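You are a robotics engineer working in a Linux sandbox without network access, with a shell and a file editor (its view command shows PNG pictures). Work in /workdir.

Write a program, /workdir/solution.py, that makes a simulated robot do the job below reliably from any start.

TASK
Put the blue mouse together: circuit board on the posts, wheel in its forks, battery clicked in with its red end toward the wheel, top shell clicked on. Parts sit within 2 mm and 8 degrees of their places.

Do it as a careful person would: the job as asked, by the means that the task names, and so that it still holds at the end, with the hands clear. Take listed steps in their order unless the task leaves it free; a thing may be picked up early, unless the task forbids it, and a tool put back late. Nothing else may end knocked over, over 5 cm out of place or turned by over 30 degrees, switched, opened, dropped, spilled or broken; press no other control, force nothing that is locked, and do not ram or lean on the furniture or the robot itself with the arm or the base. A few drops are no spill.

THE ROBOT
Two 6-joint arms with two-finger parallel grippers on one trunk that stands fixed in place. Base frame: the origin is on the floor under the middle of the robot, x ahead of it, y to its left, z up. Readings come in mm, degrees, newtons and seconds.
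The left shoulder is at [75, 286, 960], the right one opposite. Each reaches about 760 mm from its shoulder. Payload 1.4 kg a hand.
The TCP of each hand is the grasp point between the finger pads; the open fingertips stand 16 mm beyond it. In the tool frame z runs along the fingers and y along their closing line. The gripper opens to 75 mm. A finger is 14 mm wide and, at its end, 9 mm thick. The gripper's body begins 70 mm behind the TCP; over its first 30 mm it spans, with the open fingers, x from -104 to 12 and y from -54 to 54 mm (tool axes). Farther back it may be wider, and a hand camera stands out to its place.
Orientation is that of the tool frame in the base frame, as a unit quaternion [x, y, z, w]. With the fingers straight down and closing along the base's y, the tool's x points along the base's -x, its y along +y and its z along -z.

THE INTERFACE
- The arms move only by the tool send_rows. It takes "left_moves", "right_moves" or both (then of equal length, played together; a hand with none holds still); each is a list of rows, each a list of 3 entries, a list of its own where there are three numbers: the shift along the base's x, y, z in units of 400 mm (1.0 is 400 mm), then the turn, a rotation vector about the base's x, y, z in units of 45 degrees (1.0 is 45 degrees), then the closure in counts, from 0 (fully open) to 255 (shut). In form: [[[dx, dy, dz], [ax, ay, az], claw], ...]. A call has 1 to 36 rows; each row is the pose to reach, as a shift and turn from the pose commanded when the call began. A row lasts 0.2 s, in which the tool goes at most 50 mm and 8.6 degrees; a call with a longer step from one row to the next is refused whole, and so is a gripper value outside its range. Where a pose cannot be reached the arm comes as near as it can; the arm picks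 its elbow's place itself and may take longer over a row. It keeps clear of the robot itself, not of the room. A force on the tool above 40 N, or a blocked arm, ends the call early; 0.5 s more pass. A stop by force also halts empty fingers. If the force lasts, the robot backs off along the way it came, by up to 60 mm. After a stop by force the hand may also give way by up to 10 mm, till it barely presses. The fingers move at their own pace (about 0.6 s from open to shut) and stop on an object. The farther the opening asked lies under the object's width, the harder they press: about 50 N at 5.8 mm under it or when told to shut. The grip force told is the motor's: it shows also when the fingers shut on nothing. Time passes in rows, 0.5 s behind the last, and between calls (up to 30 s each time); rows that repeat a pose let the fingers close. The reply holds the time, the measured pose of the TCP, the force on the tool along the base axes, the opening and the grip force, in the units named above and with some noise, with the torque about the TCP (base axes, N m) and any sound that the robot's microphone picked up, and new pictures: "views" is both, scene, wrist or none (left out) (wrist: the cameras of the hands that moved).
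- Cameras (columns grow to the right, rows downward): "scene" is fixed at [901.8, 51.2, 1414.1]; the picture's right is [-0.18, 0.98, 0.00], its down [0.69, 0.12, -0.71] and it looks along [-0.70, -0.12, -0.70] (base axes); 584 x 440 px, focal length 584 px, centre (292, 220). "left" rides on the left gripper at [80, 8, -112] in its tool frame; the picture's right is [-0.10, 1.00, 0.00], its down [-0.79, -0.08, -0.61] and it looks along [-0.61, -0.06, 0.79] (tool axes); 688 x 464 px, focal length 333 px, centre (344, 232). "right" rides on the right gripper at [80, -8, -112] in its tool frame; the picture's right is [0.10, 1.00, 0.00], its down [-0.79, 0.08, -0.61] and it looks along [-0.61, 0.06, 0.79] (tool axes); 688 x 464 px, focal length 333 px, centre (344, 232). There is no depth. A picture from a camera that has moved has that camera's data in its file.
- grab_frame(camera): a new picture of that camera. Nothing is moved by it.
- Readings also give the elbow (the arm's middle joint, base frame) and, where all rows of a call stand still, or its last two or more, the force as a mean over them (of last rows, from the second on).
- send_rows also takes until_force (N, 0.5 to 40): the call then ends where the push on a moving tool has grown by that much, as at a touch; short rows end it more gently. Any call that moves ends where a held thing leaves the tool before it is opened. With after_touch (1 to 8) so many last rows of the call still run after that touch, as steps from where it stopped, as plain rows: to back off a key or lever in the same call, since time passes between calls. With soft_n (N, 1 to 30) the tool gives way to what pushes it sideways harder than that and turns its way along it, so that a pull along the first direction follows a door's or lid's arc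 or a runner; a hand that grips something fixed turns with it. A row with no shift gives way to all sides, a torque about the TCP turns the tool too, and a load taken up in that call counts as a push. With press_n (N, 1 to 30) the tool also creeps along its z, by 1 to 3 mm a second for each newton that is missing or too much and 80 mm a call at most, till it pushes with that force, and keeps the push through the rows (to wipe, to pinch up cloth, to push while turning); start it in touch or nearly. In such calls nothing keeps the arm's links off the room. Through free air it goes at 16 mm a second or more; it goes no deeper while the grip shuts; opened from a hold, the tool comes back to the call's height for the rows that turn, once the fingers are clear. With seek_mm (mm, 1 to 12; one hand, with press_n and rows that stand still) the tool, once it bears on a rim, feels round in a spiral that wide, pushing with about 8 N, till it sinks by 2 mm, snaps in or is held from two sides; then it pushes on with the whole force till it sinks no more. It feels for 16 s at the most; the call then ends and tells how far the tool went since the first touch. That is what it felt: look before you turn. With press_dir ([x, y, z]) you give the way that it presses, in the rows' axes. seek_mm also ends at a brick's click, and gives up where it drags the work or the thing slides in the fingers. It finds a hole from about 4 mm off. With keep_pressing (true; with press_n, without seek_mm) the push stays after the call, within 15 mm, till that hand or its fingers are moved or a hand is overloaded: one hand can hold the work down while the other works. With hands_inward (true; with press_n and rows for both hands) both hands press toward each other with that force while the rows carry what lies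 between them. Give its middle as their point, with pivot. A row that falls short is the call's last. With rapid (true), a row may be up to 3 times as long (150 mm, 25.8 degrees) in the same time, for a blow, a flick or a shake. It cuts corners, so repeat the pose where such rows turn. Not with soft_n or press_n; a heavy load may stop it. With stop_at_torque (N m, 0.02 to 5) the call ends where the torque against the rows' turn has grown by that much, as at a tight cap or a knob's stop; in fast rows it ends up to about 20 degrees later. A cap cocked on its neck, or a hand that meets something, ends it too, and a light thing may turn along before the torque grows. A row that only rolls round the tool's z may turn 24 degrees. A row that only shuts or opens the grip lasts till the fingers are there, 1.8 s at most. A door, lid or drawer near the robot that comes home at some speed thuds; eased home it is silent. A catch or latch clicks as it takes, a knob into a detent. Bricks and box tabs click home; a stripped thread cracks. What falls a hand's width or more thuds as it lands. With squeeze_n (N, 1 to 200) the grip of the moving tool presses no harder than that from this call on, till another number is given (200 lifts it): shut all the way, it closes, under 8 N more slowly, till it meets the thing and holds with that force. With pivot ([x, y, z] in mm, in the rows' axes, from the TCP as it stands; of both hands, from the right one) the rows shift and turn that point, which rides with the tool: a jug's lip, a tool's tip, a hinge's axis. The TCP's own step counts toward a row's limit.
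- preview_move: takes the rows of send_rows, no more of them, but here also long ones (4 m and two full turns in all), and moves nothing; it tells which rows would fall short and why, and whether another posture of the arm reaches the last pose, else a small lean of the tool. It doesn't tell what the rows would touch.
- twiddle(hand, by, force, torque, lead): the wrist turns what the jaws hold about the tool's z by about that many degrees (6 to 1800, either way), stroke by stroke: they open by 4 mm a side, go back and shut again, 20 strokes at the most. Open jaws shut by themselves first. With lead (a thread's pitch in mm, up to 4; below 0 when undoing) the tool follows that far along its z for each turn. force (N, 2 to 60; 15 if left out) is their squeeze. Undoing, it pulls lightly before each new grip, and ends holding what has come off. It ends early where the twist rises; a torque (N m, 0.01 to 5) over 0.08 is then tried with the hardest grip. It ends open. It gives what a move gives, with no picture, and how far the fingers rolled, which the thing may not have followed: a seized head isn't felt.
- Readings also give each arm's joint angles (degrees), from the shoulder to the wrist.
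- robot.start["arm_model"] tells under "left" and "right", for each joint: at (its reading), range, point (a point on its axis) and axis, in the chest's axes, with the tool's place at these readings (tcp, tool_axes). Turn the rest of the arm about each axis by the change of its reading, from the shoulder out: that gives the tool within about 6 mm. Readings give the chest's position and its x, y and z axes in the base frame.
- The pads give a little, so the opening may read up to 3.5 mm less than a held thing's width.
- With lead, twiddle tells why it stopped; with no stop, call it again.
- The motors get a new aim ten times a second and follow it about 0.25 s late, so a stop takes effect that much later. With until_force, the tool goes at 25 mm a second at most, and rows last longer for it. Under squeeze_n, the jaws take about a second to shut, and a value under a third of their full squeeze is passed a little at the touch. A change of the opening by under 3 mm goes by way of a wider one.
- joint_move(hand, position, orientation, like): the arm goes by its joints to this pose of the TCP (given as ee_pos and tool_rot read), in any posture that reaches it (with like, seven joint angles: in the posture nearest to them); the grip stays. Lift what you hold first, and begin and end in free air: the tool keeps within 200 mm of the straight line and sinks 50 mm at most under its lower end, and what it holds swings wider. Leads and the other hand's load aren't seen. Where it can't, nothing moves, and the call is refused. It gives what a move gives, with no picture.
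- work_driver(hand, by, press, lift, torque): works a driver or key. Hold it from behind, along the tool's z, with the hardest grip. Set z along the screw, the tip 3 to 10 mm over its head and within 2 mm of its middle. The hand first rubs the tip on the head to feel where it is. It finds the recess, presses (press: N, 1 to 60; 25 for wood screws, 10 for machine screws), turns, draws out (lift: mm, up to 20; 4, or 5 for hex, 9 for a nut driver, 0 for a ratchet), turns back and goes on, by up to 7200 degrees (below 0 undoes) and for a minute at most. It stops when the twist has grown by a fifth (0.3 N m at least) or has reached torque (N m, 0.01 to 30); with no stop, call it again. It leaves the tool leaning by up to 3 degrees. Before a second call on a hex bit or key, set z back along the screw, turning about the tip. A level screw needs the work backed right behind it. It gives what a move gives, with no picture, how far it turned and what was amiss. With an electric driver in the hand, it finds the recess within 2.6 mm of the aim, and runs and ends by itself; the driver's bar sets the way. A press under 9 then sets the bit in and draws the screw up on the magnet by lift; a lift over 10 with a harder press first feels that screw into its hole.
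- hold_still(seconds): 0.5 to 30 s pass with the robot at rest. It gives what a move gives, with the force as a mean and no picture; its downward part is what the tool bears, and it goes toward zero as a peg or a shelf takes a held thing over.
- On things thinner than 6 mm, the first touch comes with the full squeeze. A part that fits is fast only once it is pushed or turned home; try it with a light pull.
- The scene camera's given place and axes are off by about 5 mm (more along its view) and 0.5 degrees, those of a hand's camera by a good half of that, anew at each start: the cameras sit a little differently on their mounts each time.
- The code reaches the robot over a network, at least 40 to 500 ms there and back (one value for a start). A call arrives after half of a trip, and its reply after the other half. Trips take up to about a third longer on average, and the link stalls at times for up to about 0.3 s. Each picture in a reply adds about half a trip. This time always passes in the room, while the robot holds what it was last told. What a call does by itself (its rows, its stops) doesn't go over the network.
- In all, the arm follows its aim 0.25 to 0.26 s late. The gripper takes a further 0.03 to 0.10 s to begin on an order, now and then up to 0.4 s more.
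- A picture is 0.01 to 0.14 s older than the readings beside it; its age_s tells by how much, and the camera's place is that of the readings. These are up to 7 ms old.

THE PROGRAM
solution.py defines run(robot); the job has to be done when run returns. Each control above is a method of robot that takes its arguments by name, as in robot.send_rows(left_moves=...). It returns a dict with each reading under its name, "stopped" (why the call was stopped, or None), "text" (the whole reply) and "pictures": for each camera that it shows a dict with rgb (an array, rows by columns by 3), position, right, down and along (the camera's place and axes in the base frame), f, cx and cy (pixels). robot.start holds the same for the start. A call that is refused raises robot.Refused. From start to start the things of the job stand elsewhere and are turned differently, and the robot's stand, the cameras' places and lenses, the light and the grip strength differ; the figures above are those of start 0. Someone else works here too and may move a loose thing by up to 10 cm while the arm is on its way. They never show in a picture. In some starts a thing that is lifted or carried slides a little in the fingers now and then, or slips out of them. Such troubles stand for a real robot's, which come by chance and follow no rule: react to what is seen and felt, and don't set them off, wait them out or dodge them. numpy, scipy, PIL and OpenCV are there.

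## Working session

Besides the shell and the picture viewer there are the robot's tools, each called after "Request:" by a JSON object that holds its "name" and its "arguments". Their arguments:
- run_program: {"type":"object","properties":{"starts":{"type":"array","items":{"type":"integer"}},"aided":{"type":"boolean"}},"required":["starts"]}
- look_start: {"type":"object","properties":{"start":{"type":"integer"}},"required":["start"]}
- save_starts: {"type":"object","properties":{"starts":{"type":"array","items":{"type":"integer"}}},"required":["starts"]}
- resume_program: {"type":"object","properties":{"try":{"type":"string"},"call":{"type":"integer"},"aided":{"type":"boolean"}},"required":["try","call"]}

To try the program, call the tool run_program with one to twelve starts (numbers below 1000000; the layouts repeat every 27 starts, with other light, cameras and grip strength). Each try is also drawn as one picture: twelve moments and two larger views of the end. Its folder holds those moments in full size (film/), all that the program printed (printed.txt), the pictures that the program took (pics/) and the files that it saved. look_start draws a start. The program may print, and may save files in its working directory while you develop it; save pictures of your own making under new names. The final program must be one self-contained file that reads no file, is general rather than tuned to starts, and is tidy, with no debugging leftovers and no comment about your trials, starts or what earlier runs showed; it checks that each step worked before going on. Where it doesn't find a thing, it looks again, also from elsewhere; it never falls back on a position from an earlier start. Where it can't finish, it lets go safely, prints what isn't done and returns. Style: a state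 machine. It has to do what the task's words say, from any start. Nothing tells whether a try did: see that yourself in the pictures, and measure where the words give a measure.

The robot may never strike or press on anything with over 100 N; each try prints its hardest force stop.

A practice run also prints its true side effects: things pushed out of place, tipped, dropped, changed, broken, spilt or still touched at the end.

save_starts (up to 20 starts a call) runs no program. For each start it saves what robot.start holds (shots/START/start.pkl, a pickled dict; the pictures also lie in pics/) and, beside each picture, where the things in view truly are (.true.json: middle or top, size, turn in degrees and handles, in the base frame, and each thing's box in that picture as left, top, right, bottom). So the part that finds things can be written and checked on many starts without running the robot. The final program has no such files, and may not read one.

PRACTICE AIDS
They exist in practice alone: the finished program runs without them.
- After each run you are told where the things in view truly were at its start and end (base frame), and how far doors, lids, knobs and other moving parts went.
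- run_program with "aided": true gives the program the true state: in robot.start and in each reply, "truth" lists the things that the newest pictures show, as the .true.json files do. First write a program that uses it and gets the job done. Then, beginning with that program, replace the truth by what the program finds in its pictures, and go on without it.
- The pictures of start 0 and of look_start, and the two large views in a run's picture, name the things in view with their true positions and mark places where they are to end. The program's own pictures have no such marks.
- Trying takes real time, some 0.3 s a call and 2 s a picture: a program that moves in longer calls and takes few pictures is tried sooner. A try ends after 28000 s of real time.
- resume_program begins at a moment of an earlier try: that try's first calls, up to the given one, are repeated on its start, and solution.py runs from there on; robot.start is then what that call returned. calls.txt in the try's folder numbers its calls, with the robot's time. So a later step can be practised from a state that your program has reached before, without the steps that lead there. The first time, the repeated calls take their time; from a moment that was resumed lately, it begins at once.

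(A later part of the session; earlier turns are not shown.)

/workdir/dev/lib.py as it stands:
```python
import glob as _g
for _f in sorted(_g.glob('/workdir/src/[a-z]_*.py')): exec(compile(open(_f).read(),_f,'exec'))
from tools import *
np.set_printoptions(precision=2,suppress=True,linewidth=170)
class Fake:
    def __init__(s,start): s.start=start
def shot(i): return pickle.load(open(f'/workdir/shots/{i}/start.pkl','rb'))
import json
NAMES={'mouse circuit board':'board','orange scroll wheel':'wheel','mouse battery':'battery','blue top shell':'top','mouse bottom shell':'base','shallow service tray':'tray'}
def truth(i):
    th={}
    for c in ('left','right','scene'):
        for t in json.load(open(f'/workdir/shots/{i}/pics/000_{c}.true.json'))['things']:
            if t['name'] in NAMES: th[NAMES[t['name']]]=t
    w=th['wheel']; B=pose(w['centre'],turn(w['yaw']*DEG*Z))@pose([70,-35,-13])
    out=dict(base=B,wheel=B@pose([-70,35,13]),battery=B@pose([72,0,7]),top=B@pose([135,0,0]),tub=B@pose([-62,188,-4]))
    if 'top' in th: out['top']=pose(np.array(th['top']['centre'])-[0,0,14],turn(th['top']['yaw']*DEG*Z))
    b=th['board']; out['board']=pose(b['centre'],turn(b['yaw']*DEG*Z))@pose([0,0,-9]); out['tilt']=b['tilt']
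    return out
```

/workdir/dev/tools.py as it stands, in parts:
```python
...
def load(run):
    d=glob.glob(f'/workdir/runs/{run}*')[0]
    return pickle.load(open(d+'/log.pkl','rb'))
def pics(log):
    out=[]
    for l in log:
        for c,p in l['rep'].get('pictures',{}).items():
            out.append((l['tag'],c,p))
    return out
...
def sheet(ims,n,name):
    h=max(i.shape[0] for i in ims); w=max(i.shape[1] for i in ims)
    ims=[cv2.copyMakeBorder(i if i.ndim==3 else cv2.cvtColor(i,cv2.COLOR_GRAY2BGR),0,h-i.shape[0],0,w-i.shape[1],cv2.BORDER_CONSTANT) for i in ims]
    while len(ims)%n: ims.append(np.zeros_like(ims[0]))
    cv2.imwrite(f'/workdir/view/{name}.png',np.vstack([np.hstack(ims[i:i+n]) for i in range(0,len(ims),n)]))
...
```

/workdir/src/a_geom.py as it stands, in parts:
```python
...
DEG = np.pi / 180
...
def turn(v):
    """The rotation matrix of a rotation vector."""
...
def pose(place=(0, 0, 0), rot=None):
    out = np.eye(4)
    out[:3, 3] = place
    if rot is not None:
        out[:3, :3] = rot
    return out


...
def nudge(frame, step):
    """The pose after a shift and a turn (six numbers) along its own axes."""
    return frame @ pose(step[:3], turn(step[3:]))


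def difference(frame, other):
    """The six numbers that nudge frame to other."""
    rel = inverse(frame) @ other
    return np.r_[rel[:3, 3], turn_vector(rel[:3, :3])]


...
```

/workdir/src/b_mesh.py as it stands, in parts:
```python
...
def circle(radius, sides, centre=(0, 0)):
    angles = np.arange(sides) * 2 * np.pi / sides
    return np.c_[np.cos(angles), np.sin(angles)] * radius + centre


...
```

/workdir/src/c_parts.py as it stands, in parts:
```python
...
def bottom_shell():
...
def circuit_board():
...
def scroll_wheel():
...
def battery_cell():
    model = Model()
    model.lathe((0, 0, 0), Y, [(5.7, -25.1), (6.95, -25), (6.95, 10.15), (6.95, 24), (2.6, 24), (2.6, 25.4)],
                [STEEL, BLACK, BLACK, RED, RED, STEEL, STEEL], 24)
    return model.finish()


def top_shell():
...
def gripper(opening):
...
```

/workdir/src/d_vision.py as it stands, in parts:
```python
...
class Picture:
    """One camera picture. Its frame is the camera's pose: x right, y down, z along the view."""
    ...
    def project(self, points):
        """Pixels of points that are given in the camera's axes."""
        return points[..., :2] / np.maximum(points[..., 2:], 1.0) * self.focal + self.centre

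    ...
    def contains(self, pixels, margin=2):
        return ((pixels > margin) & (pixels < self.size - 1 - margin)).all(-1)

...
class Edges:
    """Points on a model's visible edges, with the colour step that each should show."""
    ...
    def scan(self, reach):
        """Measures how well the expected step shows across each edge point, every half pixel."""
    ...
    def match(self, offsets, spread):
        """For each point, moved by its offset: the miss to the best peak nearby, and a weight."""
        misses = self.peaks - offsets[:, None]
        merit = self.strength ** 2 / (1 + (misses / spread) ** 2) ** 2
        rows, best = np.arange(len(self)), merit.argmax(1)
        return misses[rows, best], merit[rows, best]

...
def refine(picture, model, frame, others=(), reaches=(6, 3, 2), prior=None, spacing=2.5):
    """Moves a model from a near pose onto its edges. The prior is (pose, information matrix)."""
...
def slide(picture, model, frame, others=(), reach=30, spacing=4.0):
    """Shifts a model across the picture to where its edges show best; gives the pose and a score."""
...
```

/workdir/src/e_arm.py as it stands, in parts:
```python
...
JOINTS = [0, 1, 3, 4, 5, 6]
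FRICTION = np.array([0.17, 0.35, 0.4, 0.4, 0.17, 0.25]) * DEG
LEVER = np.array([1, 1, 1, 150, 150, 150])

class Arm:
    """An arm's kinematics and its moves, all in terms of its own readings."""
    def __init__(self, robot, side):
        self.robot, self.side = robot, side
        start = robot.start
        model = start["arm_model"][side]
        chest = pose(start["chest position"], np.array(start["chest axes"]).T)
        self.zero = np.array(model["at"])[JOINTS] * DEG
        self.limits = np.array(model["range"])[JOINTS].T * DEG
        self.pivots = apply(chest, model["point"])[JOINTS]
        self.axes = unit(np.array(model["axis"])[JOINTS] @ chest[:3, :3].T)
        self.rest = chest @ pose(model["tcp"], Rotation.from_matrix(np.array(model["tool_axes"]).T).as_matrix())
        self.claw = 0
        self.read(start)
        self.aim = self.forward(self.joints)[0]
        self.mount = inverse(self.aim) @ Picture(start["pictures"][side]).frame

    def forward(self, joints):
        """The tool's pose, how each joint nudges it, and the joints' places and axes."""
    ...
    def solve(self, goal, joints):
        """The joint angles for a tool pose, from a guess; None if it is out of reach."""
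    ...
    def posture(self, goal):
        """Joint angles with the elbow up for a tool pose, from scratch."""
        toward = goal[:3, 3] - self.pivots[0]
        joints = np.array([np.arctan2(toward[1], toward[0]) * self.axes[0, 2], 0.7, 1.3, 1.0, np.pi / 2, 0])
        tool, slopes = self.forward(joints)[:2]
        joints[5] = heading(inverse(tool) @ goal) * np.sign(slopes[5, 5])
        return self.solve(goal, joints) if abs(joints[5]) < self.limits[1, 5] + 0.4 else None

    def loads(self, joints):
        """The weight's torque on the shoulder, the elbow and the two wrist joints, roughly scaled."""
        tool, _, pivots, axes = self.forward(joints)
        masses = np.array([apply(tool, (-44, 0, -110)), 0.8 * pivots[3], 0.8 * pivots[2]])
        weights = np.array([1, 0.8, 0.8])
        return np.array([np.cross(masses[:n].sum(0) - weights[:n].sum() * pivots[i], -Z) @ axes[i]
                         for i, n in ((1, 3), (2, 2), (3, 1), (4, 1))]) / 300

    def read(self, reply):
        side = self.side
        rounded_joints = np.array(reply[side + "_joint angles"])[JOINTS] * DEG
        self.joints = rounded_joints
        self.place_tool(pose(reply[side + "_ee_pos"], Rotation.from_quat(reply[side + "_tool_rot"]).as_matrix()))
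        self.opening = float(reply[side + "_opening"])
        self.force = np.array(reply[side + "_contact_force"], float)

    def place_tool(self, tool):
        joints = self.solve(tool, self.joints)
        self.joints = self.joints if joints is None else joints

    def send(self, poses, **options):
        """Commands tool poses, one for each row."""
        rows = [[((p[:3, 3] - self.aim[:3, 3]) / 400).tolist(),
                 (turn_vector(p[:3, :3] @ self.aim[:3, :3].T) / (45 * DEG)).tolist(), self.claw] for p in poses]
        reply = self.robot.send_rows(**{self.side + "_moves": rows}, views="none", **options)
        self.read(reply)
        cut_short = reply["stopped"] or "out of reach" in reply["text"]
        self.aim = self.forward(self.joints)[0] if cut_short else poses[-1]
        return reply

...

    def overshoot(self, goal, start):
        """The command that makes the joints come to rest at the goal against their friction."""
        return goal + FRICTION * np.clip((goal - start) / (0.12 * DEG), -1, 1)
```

```bash
cd /workdir; python - <<'E'
s=open('src/e_arm.py').read()
s=s.replace("FRICTION = np.array([0.17, 0.35, 0.4, 0.4, 0.17, 0.25]) * DEG\n","")
a=s.index("    def overshoot"); s=s[:a].rstrip()+"\n\n\n"
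s=s.replace("""        rounded_joints = np.array(reply[side + "_joint angles"])[JOINTS] * DEG
        self.joints = rounded_joints
        self.place_tool(pose(reply[side + "_ee_pos"], Rotation.from_quat(reply[side + "_tool_rot"]).as_matrix()))
""","""        self.joints = np.array(reply[side + "_joint angles"])[JOINTS] * DEG
        self.sharpen(pose(reply[side + "_ee_pos"], Rotation.from_quat(reply[side + "_tool_rot"]).as_matrix()))
""")
a=s.index("    def place_tool"); b=s.index("    def send")
s=s[:a]+'''    def sharpen(self, tool):
        """Brings the coarsely rounded joint angles in line with a reading of the tool's pose."""
        frame, slopes = self.forward(self.joints)[:2]
        weighted = slopes.T * LEVER ** 2
        self.joints = self.joints + np.linalg.solve(weighted @ slopes + 40 ** 2 * np.eye(6),
                                                    weighted @ difference(frame, tool))

'''+s[b:]
open('src/e_arm.py','w').write(s)
E
cat > src/f_belief.py <<'E'
# ---------------------------------------------------------------- what is known, and how well

def spreads(shift, angle):
    """A covariance of a pose from its spreads in mm and in degrees."""
    return np.diag(np.r_[np.broadcast_to(shift, 3), np.broadcast_to(angle, 3) * DEG] ** 2)


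def adjoint(frame):
    rot = frame[:3, :3]
    return np.block([[rot, np.cross(frame[:3, 3], rot.T).T], [np.zeros((3, 3)), rot]])


class Link:
    """A pose, and how each unknown nudges it."""

    def __init__(self, frame, slopes):
        self.frame, self.slopes = frame, slopes

    def __matmul__(self, other):
        return Link(self.frame @ other.frame, adjoint(inverse(other.frame)) @ self.slopes + other.slopes)

    def inverse(self):
        return Link(inverse(self.frame), -adjoint(self.frame) @ self.slopes)


OFFSET, SAG, DRIFT = slice(0, 6), slice(6, 10), slice(10, 16)
DRIFT_SPREAD, DRIFT_SPAN = np.array([0.15, 0.2, 0.2, 0.3, 0.25, 0.3]) * DEG, 60 * DEG
BENCH_HEIGHT = 760.0


class Belief:
    """A Kalman filter over the arms' errors, the cameras' mounts and the things' poses."""

    def __init__(self, arms, scene_camera, things):
        self.arms = arms
        sizes = {**dict.fromkeys(arms, 16), **{name: 6 for name in
                 ("left camera", "right camera", "scene camera", "bench", *things)}}
        ends = np.cumsum(list(sizes.values()))
        self.blocks = {name: slice(end - size, end) for (name, size), end in zip(sizes.items(), ends)}
        self.cov = np.zeros((ends[-1], ends[-1]))
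        self.frames, self.parents, self.errors, self.last_joints = {}, {}, {}, {}
        for side, arm in arms.items():
            self.errors[side], self.last_joints[side] = np.zeros(16), arm.joints
            block = self.blocks[side]
            self.cov[block, block] = np.diag(np.r_[[2.2 * DEG] * 6, [0.6 * DEG] * 4, DRIFT_SPREAD] ** 2)
            self.put(side + " camera", arm.mount, spreads((2.5, 2.5, 4), 0.3), side)
        self.put("scene camera", scene_camera, spreads((4, 4, 7), 0.45))
        self.put("bench", pose(BENCH_HEIGHT * Z), spreads((0, 0, 8), (0.1, 0.1, 0)))

    def put(self, name, frame, cov, parent=None):
        """Starts a thing afresh, relative to its parent."""
        block = self.blocks[name]
        self.cov[block], self.cov[:, block] = 0, 0
        self.cov[block, block] = cov
        self.frames[name], self.parents[name] = frame, parent

    def loosen(self, name, cov):
        block = self.blocks[name]
        self.cov[block, block] += cov

    def attach(self, name, parent):
        """From now on the thing rides with this parent."""
        link = self.between(parent, name)
        change = np.eye(len(self.cov))
        change[self.blocks[name]] = link.slopes
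        self.cov = change @ self.cov @ change.T
        self.frames[name], self.parents[name] = link.frame, parent

    def joint_errors(self, side, joints):
        """How far the true joints are from these readings, and how that depends on the unknowns."""
        slopes = np.c_[np.eye(6), np.eye(6)[:, 1:5] * self.arms[side].loads(joints), np.eye(6)]
        return slopes @ self.errors[side], slopes

    def tool_at(self, side, joints):
        return self.arms[side].forward(joints + self.joint_errors(side, joints)[0])[0]

    def joints_for(self, side, goal, near=None):
        """The joint readings at which the tool truly is at the goal; None if it can't get there."""
        arm = self.arms[side]
        joints = arm.posture(goal) if near is None else arm.solve(goal, near)
        return None if joints is None else joints - self.joint_errors(side, joints)[0]

    def locate(self, name):
        slopes = np.zeros((6, len(self.cov)))
        if name in self.arms:
            arm = self.arms[name]
            error, inner = self.joint_errors(name, arm.joints)
            frame, outer = arm.forward(arm.joints + error)[:2]
            slopes[:, self.blocks[name]] = outer @ inner
            return Link(frame, slopes)
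        slopes[:, self.blocks[name]] = np.eye(6)
        link = Link(self.frames[name], slopes)
        return self.locate(self.parents[name]) @ link if self.parents[name] else link

    def between(self, origin, name):
        return self.locate(origin).inverse() @ self.locate(name)

    def __getitem__(self, name):
        return self.locate(name).frame

    def doubt(self, link):
        return link.slopes @ self.cov @ link.slopes.T

    def advance(self, side):
        """The part of an arm's error that follows no rule changes as the arm moves."""
        joints = self.arms[side].joints
        kept = np.exp(-(np.linalg.norm(joints - self.last_joints[side]) + 0.1 * DEG) / DRIFT_SPAN)
        rows = np.arange(len(self.cov))[self.blocks[side]][DRIFT]
        self.errors[side][DRIFT] *= kept
        self.cov[rows] *= kept
        self.cov[:, rows] *= kept
        self.cov[rows, rows] += (1 - kept ** 2) * DRIFT_SPREAD ** 2
        self.last_joints[side] = joints

    def absorb(self, link, pull, information, noise=0.0):
        """Takes in a measurement of a link, given as information times miss, and that information."""
        cross = self.cov @ link.slopes.T
        gain = cross @ np.linalg.inv(information @ (link.slopes @ cross + noise) + np.eye(6))
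        step = gain @ pull
        self.cov = self.cov - gain @ information @ cross.T
        self.cov = (self.cov + self.cov.T) / 2
        for name, block in self.blocks.items():
            if name in self.errors:
                self.errors[name] += step[block]
            elif name in self.frames:
                self.frames[name] = nudge(self.frames[name], step[block])

    def assume(self, link, frame, cov):
        """Takes in that a link is known to be near this pose."""
        information = np.linalg.inv(cov)
        self.absorb(link, information @ difference(link.frame, frame), information)


E
cat > src/g_sight.py <<'E'
# ---------------------------------------------------------------- seeing things

FIT_NOISE = spreads(0.15, 0.25)
DEPTH_NOISE = 0.003


class Sighting:
    """The best fit of a thing's model in a picture, given what is believed plus some slack."""

    def __init__(self, belief, picture, camera, name, model, others=(), slack=0.0, starts=()):
        self.belief, self.name, self.slack = belief, name, slack
        self.link = belief.between(camera, name)
        guess = self.link.frame
        along = np.r_[guess[:3, 3] @ guess[:3, :3], 0, 0, 0] * DEPTH_NOISE
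        self.noise = FIT_NOISE + np.outer(along, along)
        doubt = belief.doubt(self.link) + self.noise + slack
        self.firmness = np.linalg.inv(doubt)
        blur = np.sqrt(np.trace(doubt[:3, :3]) / 2) * picture.focal / max(guess[2, 3], 50)
        starts = list(starts) or [guess, slide(picture, model, guess, others, int(np.clip(3 * blur, 5, 70)))[0]]
        if len(starts) == 2 and np.linalg.norm(np.diff(picture.project(np.array(starts)[:, :3, 3]), axis=0)) < 1.5:
            starts = starts[:1]
        reaches = (7, 4, 2) if blur > 3 else (4, 2)
        fits = [refine(picture, model, start, others, reaches, (guess, self.firmness)) for start in starts]
        self.fit = max(fits, key=lambda fit: fit.score - 0.001 * self.surprise_of(fit) ** 2)
        self.score, self.surprise = self.fit.score, self.surprise_of(self.fit)

    def surprise_of(self, fit):
        step = difference(self.link.frame, fit.frame)
        return float(np.sqrt(step @ self.firmness @ step))

    def accept(self):
        self.belief.loosen(self.name, self.slack)
        pull = (self.fit.information + self.firmness) @ difference(self.link.frame, self.fit.frame)
        self.belief.absorb(self.link, pull, self.fit.information, self.noise)


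E
cat > dev/t4.py <<'E'
from lib import *
import sys,time
M=dict(base=bottom_shell(),board=circuit_board(),wheel=scroll_wheel(),battery=battery_cell(),top=top_shell())
run,i=sys.argv[1],int(sys.argv[2])
L=load(run); st=L[0]['rep']; arms={h:Arm(Fake(st),h) for h in ('left','right')}
B=Belief(arms,Picture(st['pictures']['scene']).frame,list(M)+['left fingers','right fingers']); T=truth(i)
if i==11: T['board']=pose([256,269,769],turn(27*DEG*Z)@turn(-13*DEG*X))
if i==24: T['board']=pose([274,204,760],turn(-29*DEG*Z))
if i==0: del M['board']
for n in M: B.put(n,pose(-760*Z)@T[n],spreads((6,6,.3),(.2,.2,3)) if n in('base','top') else spreads((6,6,3),{'wheel':(0,3,3),'battery':(3,0,3),'board':(5,5,3)}[n]),'bench')
for h in arms: B.put(h+' fingers',np.eye(4),np.zeros((6,6)),h)
for l in L[1:]:
    r=l['rep']
    for h in arms:
        if h+'_ee_pos' in r: arms[h].read(r)
    for h,pp in r.get('pictures',{}).items():
        if h=='scene': continue
        pic=Picture(pp); a=arms[h]; a.sharpen(pic.frame@inverse(a.mount)); B.advance(h); cam=h+' camera'
        G=gripper(a.opening); out='%16s'%l['tag']; t0=time.time()
        for n in [h+' fingers']+list(M):
            m=G if 'fingers' in n else M[n]; f=B.between(cam,n).frame
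            if 'fingers' not in n and (not pic.contains(pic.project(f[:3,3]),15) or f[2,3]>270): continue
            s=Sighting(B,pic,cam,n,m,[] if 'fingers' in n else [(G,B.between(cam,h).frame)])
            d=np.linalg.norm(s.fit.frame[:3,3]-f[:3,3]); ok=s.score>.35 and s.surprise<6 and s.fit.count>40
            out+=' | %s %.2f s%.1f d%.1f%s'%(n[-7:],s.score,s.surprise,d,'' if ok else ' NO')
            if ok: s.accept()
        print(out,'%.1fs'%(time.time()-t0))
for h in arms: print(h,np.degrees(B.errors[h]),difference(arms[h].mount,B.frames[h+' camera'])*[1,1,1,57,57,57])
for n in M: print(n,difference(T[n],B[n])*[1,1,1,57,57,57],difference(inverse(T['base'])@T[n],B.between('base',n).frame)*[1,1,1,57,57,57])
E
cd dev; python t4.py 005 11
```

```text
    base_-100_25 | fingers 0.28 s2.1 d3.5 NO | base 0.29 s8.8 d19.1 NO | board 0.64 s1.3 d16.1 | wheel 0.52 s0.7 d3.1 | battery 0.65 s1.2 d6.6 | top 0.65 s1.3 d4.9 1.3s
   base_-100_-25 | fingers 0.21 s1.9 d3.5 NO | base 0.37 s2.0 d5.7 | board 0.59 s3.5 d9.6 | wheel 0.51 s3.0 d3.6 | battery 0.57 s5.8 d7.7 | top 0.60 s4.0 d4.2 0.7s
      base_-50_0 | fingers 0.33 s2.7 d4.7 NO | base 0.65 s5.4 d12.5 | battery 0.00 s0.0 d0.0 NO | top 0.19 s7.0 d6.7 NO 0.6s
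      base_0_-25 | fingers 0.22 s4.4 d5.6 NO | base 0.31 s9.1 d14.2 NO | wheel 0.08 s2.8 d9.2 NO | battery 0.61 s3.4 d14.6 0.7s
       base_45_0 | fingers 0.29 s3.0 d3.1 NO | base 0.74 s4.4 d8.1 | wheel 0.22 s2.8 d2.3 NO | battery 0.19 s6.7 d4.8 NO | top 0.41 s7.2 d6.0 NO 0.6s
      base_90_25 | fingers 0.44 s6.7 d5.4 NO | base 0.73 s3.4 d4.6 | board 0.14 s2.3 d1.4 NO | wheel 0.13 s1.5 d0.9 NO | battery 0.41 s5.1 d3.2 | top 0.51 s9.5 d5.3 NO 0.8s
     base_90_-25 | fingers 0.26 s7.7 d5.7 NO | base 0.65 s1.9 d2.0 | board 0.60 s4.6 d4.4 | wheel 0.37 s2.3 d1.0 | battery 0.64 s7.0 d3.8 NO | top 0.55 s8.0 d5.8 NO 0.8s
   board_-100_25 | fingers 0.36 s7.2 d5.0 NO | base 0.75 s3.0 d4.8 | board 0.22 s0.9 d0.4 NO | wheel 0.36 s1.9 d0.8 0.7s
  board_-100_-25 | fingers 0.17 s6.3 d4.2 NO | base 0.70 s4.0 d5.3 | board 0.54 s4.2 d2.2 | wheel 0.26 s0.5 d0.1 NO 0.6s
     board_-50_0 | fingers 0.36 s6.5 d3.9 NO | base 0.67 s1.2 d1.3 | board 0.54 s3.3 d1.6 | wheel 0.12 s0.7 d0.2 NO | battery 0.01 s0.0 d0.0 NO 0.5s
      board_0_25 | fingers 0.35 s7.0 d3.9 NO | base 0.62 s2.7 d4.6 | board 0.49 s2.4 d1.7 | wheel 0.42 s0.7 d0.2 | battery 0.00 s0.0 d0.0 NO 0.6s
      board_45_0 | fingers 0.26 s5.4 d3.0 NO | base 0.63 s1.1 d1.7 | board 0.62 s2.5 d1.3 | wheel 0.23 s1.8 d0.4 NO | battery 0.27 s1.3 d0.6 NO 0.6s
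     board_90_25 | fingers 0.37 s6.3 d3.2 NO | base 0.69 s2.3 d2.2 | board 0.54 s1.9 d0.8 | wheel 0.28 s0.9 d0.2 NO 0.4s
   wheel_-100_25 | fingers 0.32 s6.2 d3.1 NO | base 0.68 s0.9 d0.8 | board 0.52 s1.9 d0.9 | wheel 0.37 s0.9 d0.2 | battery 0.39 s4.6 d2.4 0.5s
  wheel_-100_-25 | fingers 0.24 s5.5 d2.9 NO | base 0.69 s2.4 d2.9 | board 0.61 s1.2 d0.6 | wheel 0.28 s1.0 d0.3 NO | battery 0.48 s6.3 d2.6 NO 0.5s
     wheel_-50_0 | fingers 0.35 s5.8 d2.8 | base 0.71 s0.4 d0.6 | board 0.57 s2.0 d1.4 | wheel 0.34 s1.0 d0.3 NO | battery 0.00 s0.0 d0.0 NO | top 0.11 s2.3 d1.5 NO 0.5s
      wheel_0_25 | fingers 0.41 s3.3 d1.5 | base 0.72 s2.0 d2.4 | board 0.59 s1.2 d0.7 | wheel 0.46 s0.5 d0.1 | battery 0.29 s0.9 d0.4 NO | top 0.00 s0.0 d0.0 NO 0.5s
     wheel_0_-25 | fingers 0.28 s2.3 d1.1 NO | base 0.67 s0.9 d1.6 | board 0.65 s1.7 d1.0 | wheel 0.24 s3.5 d0.8 NO 0.4s
      wheel_45_0 | fingers 0.29 s2.6 d1.2 NO | base 0.73 s1.6 d1.8 | board 0.67 s1.1 d0.6 | wheel 0.39 s1.5 d0.3 | battery 0.44 s0.6 d0.3 | top 0.66 s7.0 d3.8 NO 0.7s
     wheel_90_25 | fingers 0.42 s2.9 d1.4 | base 0.70 s2.2 d2.0 | board 0.57 s0.8 d0.5 | wheel 0.40 s0.4 d0.1 | battery 0.31 s3.6 d1.4 NO 0.6s
    wheel_90_-25 | fingers 0.28 s2.7 d1.2 NO | base 0.68 s1.6 d1.8 | board 0.63 s0.9 d0.6 | wheel 0.45 s1.1 d0.3 | battery 0.47 s4.6 d1.9 0.7s
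     top_-100_25 | fingers 0.35 s2.1 d0.9 | base 0.79 s2.3 d1.7 | battery 0.30 s3.0 d1.1 NO | top 0.50 s5.1 d2.9 0.5s
    top_-100_-25 | fingers 0.33 s1.7 d0.5 NO | base 0.73 s2.6 d2.4 | battery 0.55 s3.3 d1.3 | top 0.60 s1.7 d1.0 0.4s
       top_-50_0 | fingers 0.30 s1.8 d0.6 NO | battery 0.53 s2.4 d4.5 | top 0.52 s1.5 d0.5 0.2s
       top_0_-25 | fingers 0.11 s2.2 d0.9 NO | battery 0.68 s1.6 d2.1 | top 0.59 s1.9 d0.7 0.3s
        top_45_0 | fingers 0.25 s1.6 d0.6 NO | battery 0.57 s1.4 d2.3 | top 0.64 s1.7 d1.1 0.3s
       top_90_25 | fingers 0.43 s2.1 d0.8 | base 0.75 s2.1 d1.6 | battery 0.52 s3.3 d1.2 | top 0.57 s1.5 d0.5 0.7s
      top_90_-25 | fingers 0.37 s1.8 d0.8 | base 0.75 s1.7 d2.1 | wheel 0.45 s2.7 d1.1 | battery 0.63 s3.1 d1.2 | top 0.45 s2.4 d1.5 0.9s
left [-0.88 -0.45 -0.38  3.47  0.69  1.84  0.02  0.81  0.78  0.18  0.06 -0.03  0.01 -0.12 -0.23  0.29] [ 1.83 -3.95  2.27  0.09 -0.   -0.39]
right [0. 0. 0. 0. 0. 0. 0. 0. 0. 0. 0. 0. 0. 0. 0. 0.] [ 0. -0. -0.  0.  0.  0.]
base [-16.08   4.44   4.08   0.04  -0.12   0.78] [0. 0. 0. 0. 0. 0.]
board [-13.29   6.97   4.08  -1.47  -0.3    1.12] [-0.01 -1.77 -1.88 -1.45  0.01  0.39]
wheel [-16.61   4.97   3.02  -0.     0.14   1.06] [-0.02  1.5  -0.94 -0.04  0.25  0.28]
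battery [-16.22   6.23   3.    -0.04   0.05   0.82] [-0.11  0.81 -1.22 -0.08  0.17  0.04]
top [-15.69   7.27   3.18  -0.08   0.07   0.95] [ 0.42  0.98 -1.18 -0.11  0.19  0.17]
```

```bash
cd /workdir/dev; cat >> lib.py <<'E'
def overlay(pic,placed,s=2,centre=None,box=None,gamma=.75,spacing=2.0):
    im0=(255*(pic.rgb[:,:,::-1]/255.)**gamma).astype(np.uint8)
    if centre is None: lo=np.array([0.,0]); size=pic.size*s
    else: lo=np.asarray(centre)-np.array(box)/2/s; size=np.array(box)
    im=cv2.warpAffine(im0,np.array([[s,0,-lo[0]*s],[0,s,-lo[1]*s]]),tuple(int(v) for v in size),flags=cv2.INTER_CUBIC)
    for k,(m,f) in enumerate(placed):
        e=Edges(pic,m,f,placed[:k]+placed[k+1:],spacing=spacing)
        if not len(e): continue
        e.scan(3); w=e.match(np.zeros(len(e)),1.2)[1]
        for u,ww in zip((e.pixels-lo)*s,w): cv2.circle(im,tuple(np.round(u*8).astype(int)),6,(0,255,0) if ww>0.2 else (0,0,255),-1,cv2.LINE_AA,3)
    return im
E
python - <<'E'
from lib import *
L=load('005'); st=L[0]['rep']; a=Arm(Fake(st),'left'); P={t:Picture(p) for t,c,p in pics(L)}
ims=[]
for t in ('top_90_25','wheel_0_25'):
    pic=P[t]; G=gripper(75); f=inverse(nudge(a.mount,np.array([1.83,-3.95,2.27,0,0,0])))
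    r=refine(pic,G,f,prior=(f,np.linalg.inv(spreads(3,.2))))
    ims.append(overlay(pic,[(G,r.frame)],s=3,centre=(344,330),box=(1700,800),gamma=.5))
sheet(ims,1,'w')
E
```

```text
(no output)
```

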